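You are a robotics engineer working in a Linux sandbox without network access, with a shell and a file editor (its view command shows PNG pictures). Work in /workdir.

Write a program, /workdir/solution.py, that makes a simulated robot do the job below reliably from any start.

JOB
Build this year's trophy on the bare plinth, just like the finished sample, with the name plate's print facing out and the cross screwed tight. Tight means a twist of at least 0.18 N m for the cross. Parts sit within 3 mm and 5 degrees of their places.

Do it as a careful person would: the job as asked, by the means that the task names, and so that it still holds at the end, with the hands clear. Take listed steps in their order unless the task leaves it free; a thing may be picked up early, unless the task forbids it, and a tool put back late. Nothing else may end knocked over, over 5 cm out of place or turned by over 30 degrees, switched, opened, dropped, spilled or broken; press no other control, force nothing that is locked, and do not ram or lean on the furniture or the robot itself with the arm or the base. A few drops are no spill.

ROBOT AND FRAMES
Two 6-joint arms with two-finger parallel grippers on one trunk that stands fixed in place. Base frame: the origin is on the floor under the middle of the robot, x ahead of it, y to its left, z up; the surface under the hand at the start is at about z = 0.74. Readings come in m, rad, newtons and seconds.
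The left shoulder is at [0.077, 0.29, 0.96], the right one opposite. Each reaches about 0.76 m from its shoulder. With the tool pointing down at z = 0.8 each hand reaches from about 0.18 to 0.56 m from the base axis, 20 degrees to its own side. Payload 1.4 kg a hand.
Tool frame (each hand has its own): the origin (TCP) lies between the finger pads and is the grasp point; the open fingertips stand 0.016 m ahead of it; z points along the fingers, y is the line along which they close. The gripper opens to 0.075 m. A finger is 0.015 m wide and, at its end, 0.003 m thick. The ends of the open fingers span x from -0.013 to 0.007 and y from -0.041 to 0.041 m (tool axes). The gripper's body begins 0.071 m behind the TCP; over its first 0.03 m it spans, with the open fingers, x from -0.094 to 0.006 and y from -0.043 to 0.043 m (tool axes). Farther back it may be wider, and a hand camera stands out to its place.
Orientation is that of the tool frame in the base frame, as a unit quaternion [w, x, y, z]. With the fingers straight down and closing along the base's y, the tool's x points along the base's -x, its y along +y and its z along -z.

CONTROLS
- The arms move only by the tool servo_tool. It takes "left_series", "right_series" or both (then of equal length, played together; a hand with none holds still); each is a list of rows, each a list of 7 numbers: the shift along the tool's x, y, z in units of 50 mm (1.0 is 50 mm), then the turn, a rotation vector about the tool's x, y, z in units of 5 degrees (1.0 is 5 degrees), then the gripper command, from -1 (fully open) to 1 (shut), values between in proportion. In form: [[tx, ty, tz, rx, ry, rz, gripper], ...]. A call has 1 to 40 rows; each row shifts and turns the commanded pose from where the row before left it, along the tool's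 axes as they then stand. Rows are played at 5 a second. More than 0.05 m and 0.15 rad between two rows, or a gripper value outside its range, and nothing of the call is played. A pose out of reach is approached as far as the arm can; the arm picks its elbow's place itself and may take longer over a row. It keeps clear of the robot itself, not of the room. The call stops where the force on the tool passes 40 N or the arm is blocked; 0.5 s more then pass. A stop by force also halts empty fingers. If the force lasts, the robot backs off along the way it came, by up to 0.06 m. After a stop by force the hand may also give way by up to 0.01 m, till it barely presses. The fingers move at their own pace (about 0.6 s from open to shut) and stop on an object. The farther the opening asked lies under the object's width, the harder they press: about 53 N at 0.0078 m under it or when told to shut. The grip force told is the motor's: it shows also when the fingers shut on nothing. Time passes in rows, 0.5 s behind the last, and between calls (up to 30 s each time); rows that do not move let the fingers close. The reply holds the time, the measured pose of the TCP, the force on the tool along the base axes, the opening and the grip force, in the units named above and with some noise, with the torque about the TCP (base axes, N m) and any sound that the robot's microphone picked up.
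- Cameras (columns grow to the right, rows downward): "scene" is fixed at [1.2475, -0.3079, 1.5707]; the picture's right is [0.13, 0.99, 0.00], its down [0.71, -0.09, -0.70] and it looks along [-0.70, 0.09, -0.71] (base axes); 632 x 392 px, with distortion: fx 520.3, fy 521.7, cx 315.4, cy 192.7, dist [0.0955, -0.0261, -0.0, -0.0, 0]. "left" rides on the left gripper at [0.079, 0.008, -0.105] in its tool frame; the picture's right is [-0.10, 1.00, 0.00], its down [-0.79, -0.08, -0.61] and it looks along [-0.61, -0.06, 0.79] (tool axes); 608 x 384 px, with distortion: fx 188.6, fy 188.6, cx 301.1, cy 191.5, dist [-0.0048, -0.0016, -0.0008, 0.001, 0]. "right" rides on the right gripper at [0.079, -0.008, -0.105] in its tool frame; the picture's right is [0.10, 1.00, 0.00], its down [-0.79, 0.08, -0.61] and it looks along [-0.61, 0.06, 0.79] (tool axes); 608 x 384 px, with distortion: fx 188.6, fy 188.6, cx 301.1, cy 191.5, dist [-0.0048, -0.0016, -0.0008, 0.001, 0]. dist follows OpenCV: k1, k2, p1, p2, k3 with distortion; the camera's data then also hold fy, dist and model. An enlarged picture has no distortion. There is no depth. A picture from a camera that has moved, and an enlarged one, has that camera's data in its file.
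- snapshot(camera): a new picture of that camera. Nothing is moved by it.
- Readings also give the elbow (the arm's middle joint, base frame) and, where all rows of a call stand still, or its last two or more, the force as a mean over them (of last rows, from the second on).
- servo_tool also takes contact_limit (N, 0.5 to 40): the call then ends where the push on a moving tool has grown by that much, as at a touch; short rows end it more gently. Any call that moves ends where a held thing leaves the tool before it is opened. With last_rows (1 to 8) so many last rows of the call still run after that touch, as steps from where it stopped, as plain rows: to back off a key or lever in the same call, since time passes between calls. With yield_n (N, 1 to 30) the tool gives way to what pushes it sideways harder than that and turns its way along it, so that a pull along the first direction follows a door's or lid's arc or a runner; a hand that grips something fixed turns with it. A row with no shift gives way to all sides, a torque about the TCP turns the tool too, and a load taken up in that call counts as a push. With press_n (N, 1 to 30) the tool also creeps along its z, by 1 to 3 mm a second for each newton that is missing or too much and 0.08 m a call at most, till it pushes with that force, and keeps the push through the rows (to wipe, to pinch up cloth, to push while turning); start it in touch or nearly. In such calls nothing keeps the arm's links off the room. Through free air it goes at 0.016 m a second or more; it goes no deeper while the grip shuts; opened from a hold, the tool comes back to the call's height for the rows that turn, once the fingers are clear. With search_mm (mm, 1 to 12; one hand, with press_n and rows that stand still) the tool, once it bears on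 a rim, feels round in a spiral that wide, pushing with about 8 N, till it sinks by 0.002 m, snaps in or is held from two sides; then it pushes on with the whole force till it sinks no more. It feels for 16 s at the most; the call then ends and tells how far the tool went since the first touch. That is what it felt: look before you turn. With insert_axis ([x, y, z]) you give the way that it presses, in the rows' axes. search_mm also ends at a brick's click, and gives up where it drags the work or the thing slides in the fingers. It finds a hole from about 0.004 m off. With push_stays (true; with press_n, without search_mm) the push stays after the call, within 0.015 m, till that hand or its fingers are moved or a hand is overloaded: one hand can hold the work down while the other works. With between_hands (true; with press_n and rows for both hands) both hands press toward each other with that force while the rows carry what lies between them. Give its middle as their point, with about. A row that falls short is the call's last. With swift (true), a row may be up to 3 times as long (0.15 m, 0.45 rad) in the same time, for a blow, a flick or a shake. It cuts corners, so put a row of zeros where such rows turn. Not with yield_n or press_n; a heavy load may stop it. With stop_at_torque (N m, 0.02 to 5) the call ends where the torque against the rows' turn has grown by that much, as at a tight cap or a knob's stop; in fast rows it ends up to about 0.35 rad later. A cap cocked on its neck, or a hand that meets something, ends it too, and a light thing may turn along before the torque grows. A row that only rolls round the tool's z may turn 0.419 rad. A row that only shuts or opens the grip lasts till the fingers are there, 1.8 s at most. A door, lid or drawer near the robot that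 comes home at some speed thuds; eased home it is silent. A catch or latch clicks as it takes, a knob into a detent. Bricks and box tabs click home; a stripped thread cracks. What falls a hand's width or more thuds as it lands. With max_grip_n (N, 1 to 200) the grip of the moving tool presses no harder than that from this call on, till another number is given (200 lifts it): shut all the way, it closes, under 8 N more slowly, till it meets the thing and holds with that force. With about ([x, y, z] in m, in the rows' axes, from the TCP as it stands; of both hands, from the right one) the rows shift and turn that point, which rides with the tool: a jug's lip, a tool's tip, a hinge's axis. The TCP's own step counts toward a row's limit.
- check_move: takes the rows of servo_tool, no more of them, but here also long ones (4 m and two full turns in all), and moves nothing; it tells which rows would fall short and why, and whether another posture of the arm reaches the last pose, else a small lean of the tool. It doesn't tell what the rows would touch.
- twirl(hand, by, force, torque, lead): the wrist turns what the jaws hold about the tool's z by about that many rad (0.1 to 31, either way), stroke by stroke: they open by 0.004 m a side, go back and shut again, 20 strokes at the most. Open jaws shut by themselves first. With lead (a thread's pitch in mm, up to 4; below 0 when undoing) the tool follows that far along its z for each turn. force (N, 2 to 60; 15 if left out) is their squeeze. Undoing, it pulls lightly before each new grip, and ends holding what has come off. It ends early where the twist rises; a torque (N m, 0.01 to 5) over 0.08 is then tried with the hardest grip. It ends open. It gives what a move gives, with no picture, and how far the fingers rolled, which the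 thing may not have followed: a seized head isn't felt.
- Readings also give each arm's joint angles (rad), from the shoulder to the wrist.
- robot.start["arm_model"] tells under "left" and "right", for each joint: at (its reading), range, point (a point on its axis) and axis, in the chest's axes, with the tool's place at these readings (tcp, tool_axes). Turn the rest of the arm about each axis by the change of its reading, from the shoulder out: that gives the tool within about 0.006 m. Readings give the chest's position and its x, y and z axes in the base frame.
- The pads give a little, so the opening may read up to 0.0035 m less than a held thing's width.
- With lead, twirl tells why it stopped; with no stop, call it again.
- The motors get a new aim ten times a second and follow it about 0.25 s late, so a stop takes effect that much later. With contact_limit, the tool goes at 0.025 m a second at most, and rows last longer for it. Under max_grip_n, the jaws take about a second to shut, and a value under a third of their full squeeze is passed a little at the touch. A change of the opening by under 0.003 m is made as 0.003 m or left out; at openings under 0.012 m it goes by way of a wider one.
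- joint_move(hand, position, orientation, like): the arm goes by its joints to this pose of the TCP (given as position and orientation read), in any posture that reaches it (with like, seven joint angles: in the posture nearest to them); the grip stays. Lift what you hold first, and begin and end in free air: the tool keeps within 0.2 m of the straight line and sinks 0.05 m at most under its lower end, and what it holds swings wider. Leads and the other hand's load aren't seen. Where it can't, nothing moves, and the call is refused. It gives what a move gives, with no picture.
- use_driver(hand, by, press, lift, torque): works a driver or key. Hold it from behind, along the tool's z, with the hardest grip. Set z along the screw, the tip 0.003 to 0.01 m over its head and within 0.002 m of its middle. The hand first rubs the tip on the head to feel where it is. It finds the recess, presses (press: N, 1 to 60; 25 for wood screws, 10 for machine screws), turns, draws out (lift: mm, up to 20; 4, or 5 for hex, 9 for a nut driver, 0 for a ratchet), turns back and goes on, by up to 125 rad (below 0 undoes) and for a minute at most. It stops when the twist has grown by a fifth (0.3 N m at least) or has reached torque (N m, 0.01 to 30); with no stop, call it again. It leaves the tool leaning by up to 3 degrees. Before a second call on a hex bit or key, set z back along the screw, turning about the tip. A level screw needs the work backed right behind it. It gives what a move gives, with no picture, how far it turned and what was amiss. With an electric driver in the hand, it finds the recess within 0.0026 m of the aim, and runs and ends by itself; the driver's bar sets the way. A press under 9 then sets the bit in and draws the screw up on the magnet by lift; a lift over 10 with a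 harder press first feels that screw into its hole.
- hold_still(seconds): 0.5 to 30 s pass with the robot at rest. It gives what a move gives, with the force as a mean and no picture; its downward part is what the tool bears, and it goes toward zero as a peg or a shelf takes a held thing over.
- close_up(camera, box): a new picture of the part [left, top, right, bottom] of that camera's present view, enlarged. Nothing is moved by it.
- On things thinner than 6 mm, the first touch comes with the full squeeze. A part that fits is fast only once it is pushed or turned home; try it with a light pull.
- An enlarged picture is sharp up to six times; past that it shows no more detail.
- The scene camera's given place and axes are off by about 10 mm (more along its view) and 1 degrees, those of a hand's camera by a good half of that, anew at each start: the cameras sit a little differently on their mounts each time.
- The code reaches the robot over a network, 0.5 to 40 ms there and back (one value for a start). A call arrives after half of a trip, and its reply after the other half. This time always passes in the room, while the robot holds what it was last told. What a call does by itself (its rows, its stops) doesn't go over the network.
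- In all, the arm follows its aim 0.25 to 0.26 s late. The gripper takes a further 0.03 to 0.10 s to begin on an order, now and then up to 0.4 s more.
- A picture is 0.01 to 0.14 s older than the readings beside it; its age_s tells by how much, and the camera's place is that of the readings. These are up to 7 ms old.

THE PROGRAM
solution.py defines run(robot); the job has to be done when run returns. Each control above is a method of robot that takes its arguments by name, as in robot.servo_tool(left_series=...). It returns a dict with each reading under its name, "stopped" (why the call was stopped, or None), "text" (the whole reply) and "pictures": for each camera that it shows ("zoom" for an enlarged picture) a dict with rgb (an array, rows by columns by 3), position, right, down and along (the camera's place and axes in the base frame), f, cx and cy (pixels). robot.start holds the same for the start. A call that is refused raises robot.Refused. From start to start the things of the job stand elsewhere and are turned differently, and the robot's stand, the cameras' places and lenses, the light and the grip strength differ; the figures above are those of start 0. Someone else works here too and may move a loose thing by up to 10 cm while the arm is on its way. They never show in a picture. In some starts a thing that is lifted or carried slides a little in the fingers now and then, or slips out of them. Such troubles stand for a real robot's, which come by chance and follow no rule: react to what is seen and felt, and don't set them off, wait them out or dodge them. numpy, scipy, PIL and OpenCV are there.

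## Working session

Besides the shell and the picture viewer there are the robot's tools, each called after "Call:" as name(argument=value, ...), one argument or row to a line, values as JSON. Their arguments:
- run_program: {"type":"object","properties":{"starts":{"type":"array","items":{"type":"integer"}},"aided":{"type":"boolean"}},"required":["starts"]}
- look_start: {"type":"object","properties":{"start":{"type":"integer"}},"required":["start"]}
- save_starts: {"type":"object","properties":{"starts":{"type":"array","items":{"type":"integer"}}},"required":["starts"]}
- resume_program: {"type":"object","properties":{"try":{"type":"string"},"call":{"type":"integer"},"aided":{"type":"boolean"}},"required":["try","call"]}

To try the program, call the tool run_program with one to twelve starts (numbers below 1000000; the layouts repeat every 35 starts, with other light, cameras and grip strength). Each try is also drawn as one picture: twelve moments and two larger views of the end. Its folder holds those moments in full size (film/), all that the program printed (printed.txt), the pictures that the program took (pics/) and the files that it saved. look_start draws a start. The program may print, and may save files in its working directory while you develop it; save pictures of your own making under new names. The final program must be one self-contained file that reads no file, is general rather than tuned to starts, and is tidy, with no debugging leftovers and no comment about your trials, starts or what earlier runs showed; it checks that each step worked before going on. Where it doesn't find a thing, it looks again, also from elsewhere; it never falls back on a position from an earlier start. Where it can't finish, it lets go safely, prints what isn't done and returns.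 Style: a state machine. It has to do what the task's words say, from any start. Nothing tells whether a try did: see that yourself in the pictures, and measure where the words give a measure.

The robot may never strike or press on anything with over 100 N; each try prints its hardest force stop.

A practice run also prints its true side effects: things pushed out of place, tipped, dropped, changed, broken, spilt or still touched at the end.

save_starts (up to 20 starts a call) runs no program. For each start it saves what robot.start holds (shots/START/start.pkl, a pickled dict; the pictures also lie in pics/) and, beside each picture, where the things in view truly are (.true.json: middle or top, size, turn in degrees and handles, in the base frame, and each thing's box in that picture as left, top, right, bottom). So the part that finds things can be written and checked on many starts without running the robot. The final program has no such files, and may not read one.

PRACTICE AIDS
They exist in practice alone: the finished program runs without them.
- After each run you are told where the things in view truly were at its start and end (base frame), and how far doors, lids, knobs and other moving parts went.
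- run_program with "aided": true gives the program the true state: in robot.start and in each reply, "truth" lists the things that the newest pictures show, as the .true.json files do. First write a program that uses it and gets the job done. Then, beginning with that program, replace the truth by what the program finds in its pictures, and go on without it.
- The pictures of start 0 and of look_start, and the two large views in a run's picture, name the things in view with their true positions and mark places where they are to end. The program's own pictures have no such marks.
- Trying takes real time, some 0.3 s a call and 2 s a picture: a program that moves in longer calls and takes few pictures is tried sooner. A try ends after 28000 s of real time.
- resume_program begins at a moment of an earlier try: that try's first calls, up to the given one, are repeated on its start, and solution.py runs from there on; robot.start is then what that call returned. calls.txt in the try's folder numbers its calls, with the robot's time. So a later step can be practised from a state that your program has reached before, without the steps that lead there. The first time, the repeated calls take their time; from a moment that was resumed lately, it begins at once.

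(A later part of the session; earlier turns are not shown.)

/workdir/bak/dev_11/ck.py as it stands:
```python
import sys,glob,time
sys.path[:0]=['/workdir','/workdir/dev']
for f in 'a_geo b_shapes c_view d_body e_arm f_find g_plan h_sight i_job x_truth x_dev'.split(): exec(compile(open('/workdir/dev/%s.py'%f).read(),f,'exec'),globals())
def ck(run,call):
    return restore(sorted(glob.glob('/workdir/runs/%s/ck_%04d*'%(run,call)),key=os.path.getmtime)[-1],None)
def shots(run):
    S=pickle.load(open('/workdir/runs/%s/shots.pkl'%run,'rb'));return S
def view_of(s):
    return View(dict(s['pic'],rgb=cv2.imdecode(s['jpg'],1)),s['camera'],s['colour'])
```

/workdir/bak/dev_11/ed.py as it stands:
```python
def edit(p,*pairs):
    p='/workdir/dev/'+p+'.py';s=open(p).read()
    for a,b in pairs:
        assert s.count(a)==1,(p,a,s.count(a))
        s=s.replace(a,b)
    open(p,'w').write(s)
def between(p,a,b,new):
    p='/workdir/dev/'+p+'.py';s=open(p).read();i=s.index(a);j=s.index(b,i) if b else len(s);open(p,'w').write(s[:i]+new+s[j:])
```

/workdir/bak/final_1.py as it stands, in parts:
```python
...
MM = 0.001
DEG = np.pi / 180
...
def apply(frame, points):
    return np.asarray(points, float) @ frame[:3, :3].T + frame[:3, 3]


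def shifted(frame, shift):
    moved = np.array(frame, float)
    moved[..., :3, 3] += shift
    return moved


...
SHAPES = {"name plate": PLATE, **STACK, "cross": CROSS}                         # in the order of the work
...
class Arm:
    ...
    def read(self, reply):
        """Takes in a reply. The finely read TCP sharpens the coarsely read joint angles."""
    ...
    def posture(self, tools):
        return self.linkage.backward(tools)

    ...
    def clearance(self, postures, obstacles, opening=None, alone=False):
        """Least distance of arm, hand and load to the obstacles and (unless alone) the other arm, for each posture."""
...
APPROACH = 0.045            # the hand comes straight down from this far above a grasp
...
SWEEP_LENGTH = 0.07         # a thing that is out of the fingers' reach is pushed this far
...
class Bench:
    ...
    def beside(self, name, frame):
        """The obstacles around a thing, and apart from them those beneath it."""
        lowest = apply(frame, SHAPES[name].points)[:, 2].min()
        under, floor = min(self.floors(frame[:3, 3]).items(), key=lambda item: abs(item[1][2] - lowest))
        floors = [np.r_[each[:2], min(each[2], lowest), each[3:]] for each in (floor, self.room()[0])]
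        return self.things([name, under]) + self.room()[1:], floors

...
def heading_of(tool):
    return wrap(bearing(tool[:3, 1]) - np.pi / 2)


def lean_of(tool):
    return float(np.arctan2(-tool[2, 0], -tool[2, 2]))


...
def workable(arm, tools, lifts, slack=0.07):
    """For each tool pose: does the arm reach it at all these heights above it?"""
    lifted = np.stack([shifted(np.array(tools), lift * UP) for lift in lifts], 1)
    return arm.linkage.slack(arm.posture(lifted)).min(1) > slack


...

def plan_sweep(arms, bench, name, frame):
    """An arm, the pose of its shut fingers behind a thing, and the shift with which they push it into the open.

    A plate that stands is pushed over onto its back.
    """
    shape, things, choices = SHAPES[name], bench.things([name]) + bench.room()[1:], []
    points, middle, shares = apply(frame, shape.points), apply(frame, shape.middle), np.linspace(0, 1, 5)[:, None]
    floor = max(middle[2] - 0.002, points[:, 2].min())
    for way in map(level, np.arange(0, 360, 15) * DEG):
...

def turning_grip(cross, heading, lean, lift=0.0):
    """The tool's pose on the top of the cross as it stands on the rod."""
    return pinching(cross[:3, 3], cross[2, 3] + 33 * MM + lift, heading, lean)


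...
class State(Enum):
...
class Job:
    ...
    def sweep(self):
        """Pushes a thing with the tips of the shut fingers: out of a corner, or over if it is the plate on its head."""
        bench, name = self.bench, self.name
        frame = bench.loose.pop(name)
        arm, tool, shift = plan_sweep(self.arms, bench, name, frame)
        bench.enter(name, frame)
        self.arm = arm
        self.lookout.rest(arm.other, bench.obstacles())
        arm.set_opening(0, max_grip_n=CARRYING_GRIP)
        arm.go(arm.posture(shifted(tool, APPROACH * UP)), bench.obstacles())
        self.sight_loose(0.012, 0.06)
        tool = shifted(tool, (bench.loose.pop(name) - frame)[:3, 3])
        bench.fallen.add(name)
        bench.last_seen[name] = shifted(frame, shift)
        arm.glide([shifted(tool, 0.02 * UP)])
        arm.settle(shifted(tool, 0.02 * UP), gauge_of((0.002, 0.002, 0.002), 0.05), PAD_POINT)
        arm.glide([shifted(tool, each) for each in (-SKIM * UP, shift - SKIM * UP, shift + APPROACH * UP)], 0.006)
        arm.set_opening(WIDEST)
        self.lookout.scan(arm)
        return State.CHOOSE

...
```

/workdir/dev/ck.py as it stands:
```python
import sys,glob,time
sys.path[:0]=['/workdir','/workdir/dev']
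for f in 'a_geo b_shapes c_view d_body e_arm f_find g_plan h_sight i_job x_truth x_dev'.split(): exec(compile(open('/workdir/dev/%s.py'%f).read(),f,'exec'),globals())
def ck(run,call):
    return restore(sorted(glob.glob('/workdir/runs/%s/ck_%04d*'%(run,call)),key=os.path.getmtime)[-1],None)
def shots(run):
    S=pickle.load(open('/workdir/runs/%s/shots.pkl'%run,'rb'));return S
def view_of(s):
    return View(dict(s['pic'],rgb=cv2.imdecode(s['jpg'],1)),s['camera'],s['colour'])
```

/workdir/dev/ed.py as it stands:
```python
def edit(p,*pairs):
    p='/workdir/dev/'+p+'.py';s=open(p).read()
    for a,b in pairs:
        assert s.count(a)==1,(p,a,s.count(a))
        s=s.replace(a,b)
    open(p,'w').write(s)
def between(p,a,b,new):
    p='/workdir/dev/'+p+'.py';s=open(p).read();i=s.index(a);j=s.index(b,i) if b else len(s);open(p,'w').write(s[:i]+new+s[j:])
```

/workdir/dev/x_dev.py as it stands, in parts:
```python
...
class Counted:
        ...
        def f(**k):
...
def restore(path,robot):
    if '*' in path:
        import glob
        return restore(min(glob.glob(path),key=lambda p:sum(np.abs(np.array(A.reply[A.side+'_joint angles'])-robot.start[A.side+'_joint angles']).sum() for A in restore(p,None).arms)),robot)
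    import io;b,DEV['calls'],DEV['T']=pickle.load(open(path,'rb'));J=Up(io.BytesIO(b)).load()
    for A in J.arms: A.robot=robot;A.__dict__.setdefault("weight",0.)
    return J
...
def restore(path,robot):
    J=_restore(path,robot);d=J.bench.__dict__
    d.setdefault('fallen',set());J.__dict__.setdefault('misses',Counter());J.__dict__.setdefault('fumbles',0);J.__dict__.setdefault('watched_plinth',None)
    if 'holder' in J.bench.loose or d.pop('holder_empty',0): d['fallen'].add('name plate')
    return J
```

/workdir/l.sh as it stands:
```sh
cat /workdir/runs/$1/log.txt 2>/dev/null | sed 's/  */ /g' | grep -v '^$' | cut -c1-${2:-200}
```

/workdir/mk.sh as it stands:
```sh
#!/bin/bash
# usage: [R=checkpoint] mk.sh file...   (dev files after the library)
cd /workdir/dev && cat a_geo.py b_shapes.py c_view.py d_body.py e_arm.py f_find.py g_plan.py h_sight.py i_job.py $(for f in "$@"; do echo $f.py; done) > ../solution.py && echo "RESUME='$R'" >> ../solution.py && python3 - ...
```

```bash
cd /workdir/dev && python3 - <<'E'
from ed import *
edit('i_job',('''        tool = shifted(tool, (bench.loose.pop(name) - frame)[:3, 3])
        bench.fallen.add(name)
''','''        tool = shifted(tool, (bench.loose[name] - frame)[:3, 3])
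        if not workable(arm, [tool, shifted(tool, shift)], (0, APPROACH), 0.015).all():
            return State.CHOOSE
        del bench.loose[name]
        bench.fallen.add(name)
'''))
E
cat > t84.py <<'E'
from ck import *
import re
old=open('/workdir/bak/final_1.py').read();src=old[old.index('def plan_sweep('):old.index('def turning_grip(')].replace('def plan_sweep','def plan_old');exec(src)
for p in sorted(glob.glob('/workdir/runs/05[458]*/ck_*SWEEP*')+glob.glob('/workdir/runs/07[23]*/ck_*SWEEP*')):
    try: J=restore(p,None)
    except Exception as e: print(p,'unreadable',e);continue
    B=J.bench;n=J.name;f=B.loose.pop(n);print(p[14:],apply(f,SHAPES[n].middle).round(3).tolist(),f[2,:3])
    for label,fn in (('old',lambda:plan_old(J.arms,B,n,f)),('new',lambda:plan_sweep(J.arms,B,n,f,np.random.default_rng(0),0))):
        try: a,tool,sh=fn()
        except Trouble as e: print('   ',label,e);continue
        print('   ',label,a.side,'lean %.0f heading %.0f'%(lean_of(tool)/DEG,heading_of(tool)/DEG),(sh/MM).round(0),'along normal %.2f'%(sh@f[:3,0]/SWEEP_LENGTH),'floor %.1f'%(a.clearance(a.posture(tool),B.beside(n,f)[1],0.,alone=True)[0]/MM))
E
OMP_NUM_THREADS=1 python3 t84.py; cd ..; ./mk.sh x_truth x_dev e37
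```

```text
054_start221/ck_0153_SWEEP_name_plate.pkl [0.528, 0.017, 0.754] [ 0.9  -0.41 -0.14]
    old left lean 33 heading -53 [ 35. -61.   0.] along normal 0.23 floor 16.8
    new left lean 33 heading -53 [ 35. -61.   0.] along normal 0.23 floor 16.8
055_start221/ck_0174_SWEEP_name_plate.pkl [0.537, 0.011, 0.737] [1. 0. 0.]
    old right lean 33 heading 94 [ -0. -70.   0.] along normal -0.00 floor 0.7
    new right lean 42 heading 94 [ -0. -70.   0.] along normal -0.00 floor 0.8
055_start221/ck_0344_SWEEP_name_plate.pkl [0.461, -0.364, 0.753] [ 0.06 -0.01 -1.  ]
    old right lean 3 heading 51 [-18. -68.   0.] along normal 0.99 floor 15.8
    new right lean 3 heading 51 [-18. -68.   0.] along normal 0.99 floor 15.8
058_start112/ck_0341_SWEEP_name_plate.pkl [0.375, -0.24, 0.755] [ 0.07 -0.   -1.  ]
    old right lean -12 heading 91 [ 35. -61.   0.] along normal 1.00 floor 15.3
    new right lean -12 heading 91 [ 35. -61.   0.] along normal 1.00 floor 15.3
058_start119/ck_0247_SWEEP_name_plate.pkl [0.212, -0.44, 0.754] [ 0.02  0.02 -1.  ]
    old right lean 3 heading 17 [ 35. -61.   0.] along normal 0.95 floor 10.5
    new right lean 3 heading 17 [ 35. -61.   0.] along normal 0.95 floor 10.5
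058_start122/ck_0251_SWEEP_name_plate.pkl [0.459, 0.319, 0.756] [-0.01  0.01 -1.  ]
    old left lean 3 heading -77 [18. 68.  0.] along normal 1.00 floor 15.4
    new left lean 3 heading -77 [18. 68.  0.] along normal 1.00 floor 15.4
072_start434/ck_0161_SWEEP_cross.pkl [0.667, -0.066, 0.747] [ 0.    0.99 -0.14]
    old right lean 63 heading 40 [ 61. -35.   0.] along normal -0.99 floor -20.0
    new right lean 51 heading 40 [-68. -18.   0.] along normal 0.80 floor 6.5
072_start434/ck_0180_SWEEP_cross.pkl [0.704, -0.101, 0.747] [-0.    0.99 -0.14]
    old right lean 63 heading 18 [61. 35.  0.] along normal 0.69 floor -19.9
    new right lean 51 heading 18 [-49. -49.   0.] along normal -0.86 floor 6.5
073_start473/ck_0168_SWEEP_cross.pkl [0.734, -0.198, 0.746] [-0.    0.99 -0.14]
    old right lean 63 heading 8 [61. 35.  0.] along normal 0.22 floor -20.1
    new right lean 54 heading 8 [-68.  18.   0.] along normal 0.53 floor 5.3
073_start473/ck_0187_SWEEP_cross.pkl [0.742, -0.197, 0.746] [ 0.    0.99 -0.14]
    old right lean 63 heading 8 [ 61. -35.   0.] along normal -0.74 floor -19.9
    new right lean 54 heading 8 [-61.  35.   0.] along normal 0.74 floor 5.5
073_start473/ck_0204_SWEEP_cross.pkl [0.743, -0.197, 0.746] [-0.    0.99 -0.14]
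    old right lean 63 heading 8 [ 61. -35.   0.] along normal -0.73 floor -19.8
    new right lean 54 heading 8 [-61.  35.   0.] along normal 0.73 floor 5.5
073_start473/ck_0227_SWEEP_cross.pkl [0.741, -0.197, 0.746] [-0.    0.99 -0.14]
    old right lean 63 heading 8 [68. 18.  0.] along normal -0.04 floor -19.9
    new right lean 54 heading 8 [-61.  35.   0.] along normal 0.74 floor 5.5
073_start473/ck_0244_SWEEP_cross.pkl [0.735, -0.198, 0.747] [-0.    0.99 -0.14]
    old right lean 63 heading 8 [61. 35.  0.] along normal 0.24 floor -19.0
    new right lean 54 heading 8 [-68.  18.   0.] along normal 0.52 floor 6.4
073_start475/ck_0161_SWEEP_cross.pkl [0.712, 0.232, 0.747] [-0.    0.99 -0.14]
    old left lean 63 heading 13 [ 68. -18.   0.] along normal -0.89 floor -20.1
    new left lean 54 heading 13 [70.  0.  0.] along normal -0.74 floor 5.3
073_start475/ck_0176_SWEEP_cross.pkl [0.786, 0.307, 0.747] [ 0.    0.99 -0.14]
    old no hand can get at the cross
    new no hand can get at the cross
073_start475/ck_0190_SWEEP_cross.pkl [0.782, 0.302, 0.747] [-0.    0.99 -0.14]
    old no hand can get at the cross
    new no hand can get at the cross
073_start475/ck_0204_SWEEP_cross.pkl [0.782, 0.302, 0.747] [-0.    0.99 -0.14]
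    old no hand can get at the cross
    new no hand can get at the cross
073_start475/ck_0218_SWEEP_cross.pkl [0.782, 0.301, 0.747] [-0.    0.99 -0.14]
    old no hand can get at the cross
    new no hand can get at the cross
073_start475/ck_0232_SWEEP_cross.pkl [0.782, 0.301, 0.747] [-0.    0.99 -0.14]
    old no hand can get at the cross
    new no hand can get at the cross
```

Call:
run_program(
  starts=[473,508,543,500,504,513,516,519],
)

```text
start 473: the program ran to its end; ended at 469 s after 339 calls; force stops 1, the hardest at 40 N; side effects: none; picture: runs/074_start473/film.png
truly, at the start (base frame, m): round foot middle [0.589, -0.28, 0.747], turned -117.0 degrees; large ring middle [0.395, -0.032, 0.745], turned 92.0 degrees; cone middle [0.444, 0.12, 0.753], turned 65.0 degrees; medium ring middle [0.475, -0.22, 0.745], turned -11.0 degrees; stem middle [0.684, -0.254, 0.757], turned 80.0 degrees; small ring middle [0.371, 0.027, 0.745], turned 153.0 degrees; collar middle [0.514, 0.164, 0.747], turned 65.0 degrees; neck middle [0.328, -0.026, 0.747], turned 88.0 degrees; crown middle [0.589, 0.022, 0.756], turned -54.0 degrees; name plate middle [0.544, -0.466, 0.76], turned -58.0 degrees; cross middle [0.367, -0.466, 0.748], turned -13.0 degrees; bare plinth middle [0.52, -0.11, 0.84], turned -90.0 degrees; plate holder middle [0.544, -0.466, 0.746], turned -58.0 degrees
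truly, at the end (base frame, m): round foot middle [0.589, -0.28, 0.747], turned -117.0 degrees; large ring middle [0.395, -0.032, 0.745], turned 92.0 degrees; cone middle [0.444, 0.12, 0.753], turned 65.0 degrees; medium ring middle [0.475, -0.22, 0.745], turned -11.0 degrees; stem middle [0.684, -0.254, 0.757], turned 80.0 degrees; small ring middle [0.371, 0.027, 0.745], turned 153.0 degrees; collar middle [0.514, 0.164, 0.747], turned 65.0 degrees; neck middle [0.328, -0.026, 0.747], turned 88.0 degrees; crown middle [0.589, 0.022, 0.756], turned -54.0 degrees; name plate middle [0.544, -0.466, 0.76], turned -58.0 degrees; cross middle [0.359, -0.476, 0.748], turned 61.0 degrees; plate holder middle [0.544, -0.466, 0.746], turned -58.0 degrees; bare plinth middle [0.52, -0.11, 0.84], turned -90.0 degrees
Trouble in ROUTE: the cross has left the hand
   ! 177 stopped in row 8 (right hand): the force on the tool passed its limit at 40 N (the readings are from after the stop); the commanded pose is now the measured one []
Trouble in PICK: the right arm was stopped (stopped in row 8 (right hand): the force on the tool passed its limit at 40 N (the readings are from after the stop); the commanded pose is now the measured one)
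>> cross [0.711, -0.192, 0.741] r 0.659 OK picks 3 calls 107
Trouble in ROUTE: the cross has left the hand
Trouble in PICK: no hand can get at the cross
>> cross [0.696, -0.308, 0.741] r 0.636 OK picks 5 calls 99
real time 365

start 508: the program ran to its end; ended at 434 s after 307 calls; force stops 0; side effects: none; picture: runs/074_start508/film.png
truly, at the start (base frame, m): round foot middle [0.589, -0.28, 0.747], turned -117.0 degrees; large ring middle [0.395, -0.032, 0.745], turned 92.0 degrees; cone middle [0.444, 0.12, 0.753], turned 65.0 degrees; medium ring middle [0.475, -0.22, 0.745], turned -11.0 degrees; stem middle [0.684, -0.254, 0.757], turned 80.0 degrees; small ring middle [0.371, 0.027, 0.745], turned 153.0 degrees; collar middle [0.514, 0.164, 0.747], turned 65.0 degrees; neck middle [0.328, -0.026, 0.747], turned 88.0 degrees; crown middle [0.589, 0.022, 0.756], turned -54.0 degrees; name plate middle [0.544, -0.466, 0.76], turned -58.0 degrees; cross middle [0.367, -0.466, 0.748], turned -13.0 degrees; bare plinth middle [0.52, -0.11, 0.84], turned -90.0 degrees; plate holder middle [0.544, -0.466, 0.746], turned -58.0 degrees
truly, at the end (base frame, m): round foot middle [0.589, -0.28, 0.747], turned -117.0 degrees; large ring middle [0.395, -0.032, 0.745], turned 92.0 degrees; cone middle [0.444, 0.12, 0.753], turned 65.0 degrees; medium ring middle [0.475, -0.22, 0.745], turned -11.0 degrees; stem middle [0.684, -0.254, 0.757], turned 80.0 degrees; small ring middle [0.371, 0.027, 0.745], turned 153.0 degrees; collar middle [0.514, 0.164, 0.747], turned 65.0 degrees; neck middle [0.328, -0.026, 0.747], turned 88.0 degrees; crown middle [0.589, 0.022, 0.756], turned -54.0 degrees; name plate middle [0.544, -0.466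, 0.76], turned -58.0 degrees; cross middle [0.362, -0.597, 0.76], turned -39.0 degrees; plate holder middle [0.544, -0.466, 0.746], turned -58.0 degrees
Trouble in ROUTE: the cross has left the hand
>> cross [0.705, -0.301, 0.742] r 0.645 OK picks 3 calls 79
Trouble in ROUTE: the cross has left the hand
>> cross [0.715, -0.192, 0.742] r 0.664 OK picks 3 calls 101
real time 367

start 543: the program ran to its end; ended at 398 s after 276 calls; force stops 1, the hardest at 40 N; side effects: none; picture: runs/074_start543/film.png
truly, at the start (base frame, m): round foot middle [0.589, -0.28, 0.747], turned -117.0 degrees; large ring middle [0.395, -0.032, 0.745], turned 92.0 degrees; cone middle [0.444, 0.12, 0.753], turned 65.0 degrees; medium ring middle [0.475, -0.22, 0.745], turned -11.0 degrees; stem middle [0.684, -0.254, 0.757], turned 80.0 degrees; small ring middle [0.371, 0.027, 0.745], turned 153.0 degrees; collar middle [0.514, 0.164, 0.747], turned 65.0 degrees; neck middle [0.328, -0.026, 0.747], turned 88.0 degrees; crown middle [0.589, 0.022, 0.756], turned -54.0 degrees; name plate middle [0.544, -0.466, 0.76], turned -58.0 degrees; cross middle [0.367, -0.466, 0.748], turned -13.0 degrees; bare plinth middle [0.52, -0.11, 0.84], turned -90.0 degrees; plate holder middle [0.544, -0.466, 0.746], turned -58.0 degrees
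truly, at the end (base frame, m): round foot middle [0.589, -0.28, 0.747], turned -117.0 degrees; large ring middle [0.395, -0.032, 0.745], turned 92.0 degrees; cone middle [0.444, 0.12, 0.753], turned 65.0 degrees; medium ring middle [0.475, -0.22, 0.745], turned -11.0 degrees; stem middle [0.684, -0.254, 0.757], turned 80.0 degrees; small ring middle [0.371, 0.027, 0.745], turned 153.0 degrees; collar middle [0.514, 0.164, 0.747], turned 65.0 degrees; neck middle [0.328, -0.026, 0.747], turned 88.0 degrees; crown middle [0.589, 0.022, 0.756], turned -54.0 degrees; name plate middle [0.544, -0.466, 0.76], turned -58.0 degrees; cross middle [0.718, -0.453, 0.748], turned 107.0 degrees; plate holder middle [0.544, -0.466, 0.746], turned -58.0 degrees; pencil middle [0.873, -0.594, 0.829], turned -29.0 degrees; pen middle [0.876, -0.625, 0.815], turned 29.0 degrees; marker pen middle [0.903, -0.593, 0.811], turned 17.0 degrees; pen pot middle [0.9, -0.61, 0.789], turned -90.0 degrees
Trouble in ROUTE: the cross has left the hand
Trouble in PICK: no hand can get at the cross
>> cross [0.71, -0.196, 0.74] r 0.659 OK picks 6 calls 129
   ! 276 stopped in row 8 (right hand): the force on the tool passed its limit at 40 N (the readings are from after the stop); the commanded pose is now the measured one []
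setup trouble cross the right arm was stopped (stopped in row 8 (right hand): the force on the tool passed its limit at 40 N (the readings are from after the stop); the commanded pose is now the measured one)
real time 322

start 500: the program ran to its end; ended at 454 s after 316 calls; force stops 0; side effects: none; picture: runs/074_start500/film.png
truly, at the start (base frame, m): round foot middle [0.487, -0.119, 0.747], turned 8.0 degrees; large ring middle [0.585, -0.019, 0.745], turned 72.0 degrees; cone middle [0.357, 0.175, 0.753], turned 94.0 degrees; medium ring middle [0.563, -0.335, 0.745], turned 57.0 degrees; stem middle [0.593, -0.113, 0.757], turned -168.0 degrees; small ring middle [0.416, 0.328, 0.745], turned -59.0 degrees; collar middle [0.638, 0.271, 0.747], turned 93.0 degrees; neck middle [0.323, -0.089, 0.747], turned 36.0 degrees; crown middle [0.335, -0.011, 0.756], turned 158.0 degrees; name plate middle [0.462, -0.271, 0.76], turned -81.0 degrees; cross middle [0.61, 0.177, 0.748], turned -150.0 degrees; bare plinth middle [0.47, 0.09, 0.84], turned -90.0 degrees; plate holder middle [0.462, -0.271, 0.746], turned -81.0 degrees
truly, at the end (base frame, m): round foot middle [0.487, -0.119, 0.747], turned 8.0 degrees; large ring middle [0.585, -0.019, 0.745], turned 72.0 degrees; cone middle [0.357, 0.175, 0.753], turned 94.0 degrees; medium ring middle [0.563, -0.335, 0.745], turned 57.0 degrees; stem middle [0.593, -0.113, 0.757], turned -168.0 degrees; small ring middle [0.416, 0.328, 0.745], turned -59.0 degrees; collar middle [0.638, 0.271, 0.747], turned 93.0 degrees; neck middle [0.323, -0.089, 0.747], turned 36.0 degrees; crown middle [0.335, -0.011, 0.756], turned 158.0 degrees; name plate middle [0.462, -0.271,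 0.76], turned -81.0 degrees; cross middle [0.398, -0.427, 0.748], turned 62.0 degrees; plate holder middle [0.462, -0.271, 0.746], turned -81.0 degrees; pencil middle [0.823, -0.394, 0.829], turned -29.0 degrees; pen middle [0.826, -0.425, 0.815], turned 29.0 degrees; battery holder middle [0.335, -0.85, 0.743], turned -90.0 degrees; bare plinth middle [0.47, 0.09, 0.84], turned -90.0 degrees
Trouble in ROUTE: the cross has left the hand
>> cross [0.686, 0.457, 0.736] r 0.646 OK picks 3 calls 93
Trouble in ROUTE: the cross has left the hand
>> cross [0.723, -0.285, 0.736] r 0.663 OK picks 3 calls 86
real time 376

start 504: the program ran to its end; ended at 555 s after 396 calls; force stops 0; side effects: none; picture: runs/074_start504/film.png
truly, at the start (base frame, m): round foot middle [0.539, -0.298, 0.747], turned -144.0 degrees; large ring middle [0.533, -0.069, 0.745], turned -11.0 degrees; cone middle [0.343, 0.098, 0.753], turned -165.0 degrees; medium ring middle [0.302, -0.408, 0.745], turned 32.0 degrees; stem middle [0.215, -0.251, 0.757], turned -154.0 degrees; small ring middle [0.278, 0.061, 0.745], turned -13.0 degrees; collar middle [0.267, 0.133, 0.747], turned 165.0 degrees; neck middle [0.439, -0.191, 0.747], turned -67.0 degrees; crown middle [0.224, -0.047, 0.756], turned 29.0 degrees; name plate middle [0.348, -0.26, 0.76], turned -118.0 degrees; cross middle [0.441, -0.427, 0.748], turned 2.0 degrees; plate holder middle [0.348, -0.26, 0.746], turned -118.0 degrees; bare plinth middle [0.37, -0.06, 0.84], turned -90.0 degrees; finished trophy middle [0.671, 0.028, 0.857], turned -74.0 degrees; sample sign middle [0.602, 0.23, 0.76], turned -90.0 degrees
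truly, at the end (base frame, m): round foot middle [0.539, -0.298, 0.747], turned -144.0 degrees; large ring middle [0.533, -0.069, 0.745], turned -11.0 degrees; cone middle [0.343, 0.098, 0.753], turned -165.0 degrees; medium ring middle [0.302, -0.408, 0.745], turned 32.0 degrees; stem middle [0.215, -0.251, 0.757], turned -154.0 degrees; small ring middle [0.278, 0.061, 0.745], turned -13.0 degrees; collar middle [0.267, 0.133, 0.747], turned 165.0 degrees; neck middle [0.439, -0.191, 0.747], turned -67.0 degrees; crown middle [0.224, -0.047, 0.756], turned 29.0 degrees; name plate middle [0.348, -0.26, 0.76], turned -118.0 degrees; cross middle [0.423, -0.362, 0.748], turned 80.0 degrees; plate holder middle [0.348, -0.26, 0.746], turned -118.0 degrees; bare plinth middle [0.37, -0.06, 0.84], turned -90.0 degrees; pencil middle [0.723, -0.544, 0.829], turned -29.0 degrees; pen middle [0.726, -0.575, 0.815], turned 29.0 degrees; marker pen middle [0.753, -0.543, 0.811], turned 17.0 degrees
Trouble in ROUTE: the cross has left the hand
Trouble in PICK: no hand can get at the cross
>> cross [0.651, -0.069, 0.74] r 0.635 OK picks 6 calls 162
Trouble in ROUTE: the cross has left the hand
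Trouble in PICK: no hand can get at the cross
>> cross [0.725, -0.299, 0.74] r 0.665 OK picks 5 calls 110
real time 424

start 513: the program ran to its end; ended at 449 s after 319 calls; force stops 0; side effects: none; picture: runs/074_start513/film.png
truly, at the start (base frame, m): round foot middle [0.428, -0.47, 0.747], turned 25.0 degrees; large ring middle [0.475, 0.165, 0.745], turned 170.0 degrees; cone middle [0.339, 0.054, 0.753], turned -127.0 degrees; medium ring middle [0.325, -0.056, 0.745], turned -69.0 degrees; stem middle [0.287, -0.127, 0.757], turned 42.0 degrees; small ring middle [0.419, 0.161, 0.745], turned -85.0 degrees; collar middle [0.609, 0.036, 0.747], turned 166.0 degrees; neck middle [0.397, -0.202, 0.747], turned -146.0 degrees; crown middle [0.536, 0.268, 0.756], turned -76.0 degrees; name plate middle [0.537, -0.252, 0.76], turned -88.0 degrees; cross middle [0.503, 0.092, 0.748], turned 78.0 degrees; bare plinth middle [0.47, -0.06, 0.84], turned -90.0 degrees; plate holder middle [0.537, -0.252, 0.746], turned -88.0 degrees
truly, at the end (base frame, m): round foot middle [0.428, -0.47, 0.747], turned 25.0 degrees; large ring middle [0.475, 0.165, 0.745], turned 170.0 degrees; cone middle [0.339, 0.054, 0.753], turned -127.0 degrees; medium ring middle [0.325, -0.056, 0.745], turned -69.0 degrees; stem middle [0.287, -0.127, 0.757], turned 42.0 degrees; small ring middle [0.419, 0.161, 0.745], turned -85.0 degrees; collar middle [0.609, 0.036, 0.747], turned 166.0 degrees; neck middle [0.397, -0.202, 0.747], turned -146.0 degrees; crown middle [0.536, 0.268, 0.756], turned -76.0 degrees; name plate middle [0.537, -0.252, 0.76], turned -88.0 degrees; cross middle [0.311, -0.432, 0.748], turned 60.0 degrees; plate holder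 middle [0.537, -0.252, 0.746], turned -88.0 degrees; bare plinth middle [0.47, -0.06, 0.84], turned -90.0 degrees
Trouble in ROUTE: the cross has left the hand
>> cross [0.611, -0.041, 0.74] r 0.648 OK picks 3 calls 92
Trouble in ROUTE: the cross has left the hand
>> cross [0.635, -0.026, 0.74] r 0.661 OK picks 4 calls 94
real time 364

start 516: the program ran to its end; ended at 515 s after 374 calls; force stops 0; side effects: none; picture: runs/074_start516/film.png
truly, at the start (base frame, m): round foot middle [0.369, -0.356, 0.747], turned 27.0 degrees; large ring middle [0.286, -0.17, 0.745], turned 47.0 degrees; cone middle [0.274, 0.072, 0.753], turned 122.0 degrees; medium ring middle [0.59, -0.184, 0.745], turned 166.0 degrees; stem middle [0.258, -0.3, 0.757], turned -38.0 degrees; small ring middle [0.421, 0.145, 0.745], turned -77.0 degrees; collar middle [0.29, -0.069, 0.747], turned -17.0 degrees; neck middle [0.327, -0.289, 0.747], turned -9.0 degrees; crown middle [0.394, 0.087, 0.756], turned -131.0 degrees; name plate middle [0.528, -0.39, 0.76], turned -109.0 degrees; cross middle [0.43, 0.015, 0.748], turned -39.0 degrees; bare plinth middle [0.42, -0.11, 0.84], turned -90.0 degrees; plate holder middle [0.528, -0.39, 0.746], turned -109.0 degrees
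truly, at the end (base frame, m): round foot middle [0.369, -0.356, 0.747], turned 27.0 degrees; large ring middle [0.286, -0.17, 0.745], turned 47.0 degrees; cone middle [0.274, 0.072, 0.753], turned 122.0 degrees; medium ring middle [0.59, -0.184, 0.745], turned 166.0 degrees; stem middle [0.258, -0.3, 0.757], turned -38.0 degrees; small ring middle [0.421, 0.145, 0.745], turned -77.0 degrees; collar middle [0.29, -0.069, 0.747], turned -17.0 degrees; neck middle [0.327, -0.289, 0.747], turned -9.0 degrees; crown middle [0.394, 0.087, 0.756], turned -131.0 degrees; name plate middle [0.528, -0.39, 0.76], turned -109.0 degrees; cross middle [0.765, 0.384, 0.748], turned 176.0 degrees; sample sign middle [0.653, 0.18, 0.76], turned -90.0 degrees; finished trophy middle [0.701, 0.011, 0.857], turned -106.0 degrees; bare plinth middle [0.42, -0.11, 0.84], turned -90.0 degrees; plate holder middle [0.528, -0.39, 0.746], turned -109.0 degrees
Trouble in ROUTE: the cross has left the hand
>> cross [0.724, 0.375, 0.741] r 0.668 OK picks 4 calls 87
Trouble in ROUTE: the cross has left the hand
Trouble in PICK: no hand can get at the cross
Trouble in SWEEP: no hand can get at the cross
Trouble in SWEEP: no hand can get at the cross
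Trouble in SWEEP: no hand can get at the cross
Trouble in SWEEP: no hand can get at the cross
Trouble in SWEEP: no hand can get at the cross
>> cross [0.729, 0.394, 0.741] r 0.676 FAIL picks 11 calls 174
real time 401

start 519: the program ran to its end; ended at 443 s after 310 calls; force stops 0; side effects: none; picture: runs/074_start519/film.png
truly, at the start (base frame, m): round foot middle [0.407, -0.209, 0.747], turned 3.0 degrees; large ring middle [0.419, 0.069, 0.745], turned -141.0 degrees; cone middle [0.637, 0.189, 0.753], turned 31.0 degrees; medium ring middle [0.358, -0.097, 0.745], turned -48.0 degrees; stem middle [0.544, -0.267, 0.757], turned 7.0 degrees; small ring middle [0.322, 0.092, 0.745], turned -179.0 degrees; collar middle [0.479, 0.185, 0.747], turned 60.0 degrees; neck middle [0.553, -0.448, 0.747], turned -174.0 degrees; crown middle [0.643, -0.04, 0.756], turned -4.0 degrees; name plate middle [0.7, -0.354, 0.76], turned -70.0 degrees; cross middle [0.509, -0.166, 0.748], turned 118.0 degrees; bare plinth middle [0.52, -0.06, 0.84], turned -90.0 degrees; plate holder middle [0.7, -0.354, 0.746], turned -70.0 degrees
truly, at the end (base frame, m): round foot middle [0.407, -0.209, 0.747], turned 3.0 degrees; large ring middle [0.419, 0.069, 0.745], turned -141.0 degrees; cone middle [0.637, 0.189, 0.753], turned 31.0 degrees; medium ring middle [0.358, -0.097, 0.745], turned -48.0 degrees; stem middle [0.544, -0.267, 0.757], turned 7.0 degrees; small ring middle [0.322, 0.092, 0.745], turned -179.0 degrees; collar middle [0.479, 0.185, 0.747], turned 60.0 degrees; neck middle [0.553, -0.448, 0.747], turned -174.0 degrees; crown middle [0.643, -0.04, 0.756], turned -4.0 degrees; name plate middle [0.7, -0.354, 0.76], turned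 -70.0 degrees; cross middle [0.365, -0.003, 0.76], turned -42.0 degrees; bare plinth middle [0.52, -0.06, 0.84], turned -90.0 degrees
Trouble in ROUTE: the cross has left the hand
>> cross [0.696, -0.173, 0.74] r 0.649 OK picks 3 calls 92
Trouble in ROUTE: the cross has left the hand
>> cross [0.656, 0.137, 0.74] r 0.618 OK picks 3 calls 94
real time 363
```

```bash
cd /workdir && sh l.sh 074_start516 170 | sed -n '/#### drop/,$p' | grep -vE "survey|== (RECOVER|CHOOSE)" | tail -42; echo; sh l.sh 074_start473 170 | sed -n '/#### drop/,$p' | head -30; sed -n '165,180p' runs/074_start473/calls.txt; echo;  sh l.sh 074_start543 170 | tail -12; tail -8 runs/074_start543/calls.txt
```

```text
278[80] == PICK cross
278[80] == SWEEP cross
278[80] sweep left 54.00 4.98 [ 0. 70. 0.] [ -9.05 -29.85 2.89]
282[81] measure cross 0.98 0.88 [ 1.6 1.1 -0.6 -3.6 -0.4 -0.5]
286[81] settle [ 0.2 -0.1 0.4 0. -0.8 0.1]
293[83] fallen cross 1.52 [1.52, 1.45, 1.3, 0.58, 0.55] [0.73 0.41 0.75] [ 0.04 0.98 -0.21]
293[83] == PICK cross
293[83] == SWEEP cross
293[83] sweep left 54.00 9.66 [-18.12 -67.61 0. ] [-3.6 28.29 2.89]
297[84] measure cross 0.99 0.86 [ -1.7 0.4 5.4 -81.1 94.8 -56.9]
297[84] == PICK cross
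297[84] == SWEEP cross
297[84] sweep left 54.00 9.56 [ -0. -70. 0.] [-10.93 25.85 2.89]
301[85] measure cross 1.00 0.87 [ 1. -2.4 -0.5 -5.2 1.1 -5.8]
305[85] settle [-0.2 -0. -0.4 0. -0.7 -0. ]
312[87] fallen cross 1.60 [1.52, 1.15, 1.6, 0.74, 0.77, 0.56] [0.77 0.37 0.75] [-0. 0.99 -0.14]
312[87] == PICK cross
312[87] == SWEEP cross
312[87] TROUBLE no hand can get at the cross
327[89] fallen cross 1.57 [1.57, 1.57, 1.46, 0.78, 1.16, 1.49, 0.66, 0.73, 0.72] [0.77 0.37 0.75] [-0. 0.99 -0.13]
328[90] identify [('round foot', 0.13)]
328[90] clutter [0.66 0.18 0.87 0.03 0.07 0.02 0. ]
328[90] == PICK cross
328[90] == SWEEP cross
328[90] TROUBLE no hand can get at the cross
341[92] fallen cross 1.59 [1.54, 1.59, 1.47, 1.16, 1.41, 0.97, 0.79, 0.55, 0.74] [0.77 0.37 0.75] [-0.02 0.99 -0.13]
342[93] identify [('round foot', 0.11)]
342[93] clutter [0.67 0.17 0.88 0.07 0.03 1.57 0. ]
342[93] == PICK cross
342[93] == SWEEP cross
342[93] TROUBLE no hand can get at the cross
357[95] fallen cross 1.56 [1.54, 1.56, 1.16, 1.39, 0.7, 1.44, 0.69, 0.66, 0.67] [0.77 0.37 0.75] [-0.01 0.99 -0.13]
358[96] identify [('round foot', 0.14)]
358[96] == PICK cross
358[96] == SWEEP cross
358[96] TROUBLE no hand can get at the cross
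373[98] fallen cross 1.57 [1.57, 1.56, 0.72, 1.04, 0.85, 0.97, 0.68, 0.71, 0.68] [0.76 0.37 0.75] [-0. 0.99 -0.13]
374[99] identify [('round foot', 0.13)]
374[99] clutter [0.66 0.18 0.86 0.03 0.06 0.01 0. ]
374[99] == PICK cross
374[99] == SWEEP cross
374[99] TROUBLE no hand can get at the cross

#### drop cross [ 0.71 -0.19 0.74] 1
131[44] == ROUTE cross
131[44] TROUBLE the cross has left the hand
131[44] == RECOVER cross
139[44] == CHOOSE cross
147[46] fallen cross 1.63 [1.62, 1.27, 1.25, 1.07, 1.62, 0.95, 1.63, 0.88, 0.9, 0.86, 0.87, 0.72] [ 0.69 -0.19 0.75] [ 0. 0.99 -0.12]
147[46] survey right [ 0.39 -0.21 1.1 ] 1121.00 11 
147[46] == PICK cross
147[46] pick cross right 45.00 13.93 25.74 0.05 up [ 0. 0.99 -0.14] at [ 0.69 -0.19 0.75] pad [ 0. 0.45 25.94]
152[48] measure cross 0.96 0.86 [ -1.9 -1.4 5. 1.5 -11. -0.2]
155[49] measure cross 0.96 0.89 [-0. 1.4 4.3 -2.2 3. 0.8]
175[49] settle [-0.5 -0.2 0. 0.1 0.3 0.1]
176[49] closed 28.90 29.75
177[49] TROUBLE the right arm was stopped (stopped in row 8 (right hand): the force on the tool passed its limit at 40 N (the readings are from after the stop); the comma
177[49] == RECOVER cross
183[49] == ROUTE cross
184[50] measure cross 0.80 0.97 [ 0.2 4.8 5.6 2.9 36.2 0.7]
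184[50] == SET_DOWN cross
184[50] relay [ 0.4 -0.51 0.75] 45.61 -32.22
189[51] measure cross 0.79 0.97 [-0. 0.1 -0.3 4.3 27.3 3.1]
191[51] settle [ 0.1 0. -0.7 -0.1 -0.1 -0. ]
199[53] fallen cross 1.71 [1.71, 1.71, 0.88, 1.71, 0.83, 0.77, 0.81, 0.85, 0.85] [ 0.4 -0.51 0.75] [ 0. 0.99 -0.13]
199[53] == CHOOSE cross
199[53] == PICK cross
199[53] pick cross right -6.00 -33.96 1.53 0.05 up [ 0. 0.99 -0.14] at [ 0.4 -0.51 0.75] pad [-0. -0.13 26.02]
204[55] measure cross 0.99 0.96 [-0.8 -0. -3.2 3.1 4.2 2. ]
207[56] measure cross 0.90 0.96 [ 0. -0.6 -0.4 3.1 1.6 1.6]
210[56] settle [-0.6 0.2 0. 0.3 0.2 -0.2]
211[56] closed 28.90 29.75
213[56] == ROUTE cross
165 241.5 s servo_tool
166 242.6 s servo_tool
167 243.8 s servo_tool
168 247.4 s servo_tool
169 248.5 s servo_tool
170 249.9 s servo_tool
171 251.0 s servo_tool
172 252.4 s servo_tool
173 253.7 s servo_tool
174 254.9 s servo_tool
175 256.3 s servo_tool
176 258.2 s servo_tool
177 260.6 s servo_tool
178 260.7 s snapshot
179 261.8 s servo_tool
180 263.2 s servo_tool

242[69] measure cross 0.94 0.96 [0.1 0.9 1.3 0.4 0.5 5.7]
242[69] == START_CROSS cross
242[69] relay [ 0.32 -0.47 0.75] -9.04 -29.85
245[70] measure cross 0.91 0.96 [ 0. -0.1 0. 4.3 0.2 -3.6]
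247[70] settle [-0.3 0.2 -0.7 0.1 -0.1 0. ]
255[72] fallen cross 1.67 [1.67, 1.67, 1.67, 1.18, 0.94, 0.94, 0.88, 0.88, 0.94, 0.85, 0.99, 0.9] [ 0.32 -0.47 0.75] [-0. 0.99 -0.14]
255[72] pick cross right -6.00 -29.95 1.31 0.05 up [-0. 0.99 -0.14] at [ 0.32 -0.47 0.75] pad [ 0. -0.13 26.02]
260[74] measure cross 0.99 0.96 [-0.3 0.7 -0.3 1.2 -1.5 1.6]
263[75] measure cross 0.95 0.96 [-0.6 1. -1. 0.4 -3.5 -2.5]
266[75] settle [ 0.2 -0.5 0.4 0.3 -0. -0.1]
267[75] closed 29.40 29.76
270[76] measure cross 0.95 0.96 [ 0.1 -0.1 1.4 -5.3 -1.6 6.5]
269 383.2 s servo_tool
270 383.2 s close_up
271 390.8 s servo_tool
272 391.6 s joint_move
273 392.7 s servo_tool
274 393.7 s servo_tool
275 395.1 s servo_tool
276 397.6 s servo_tool
```

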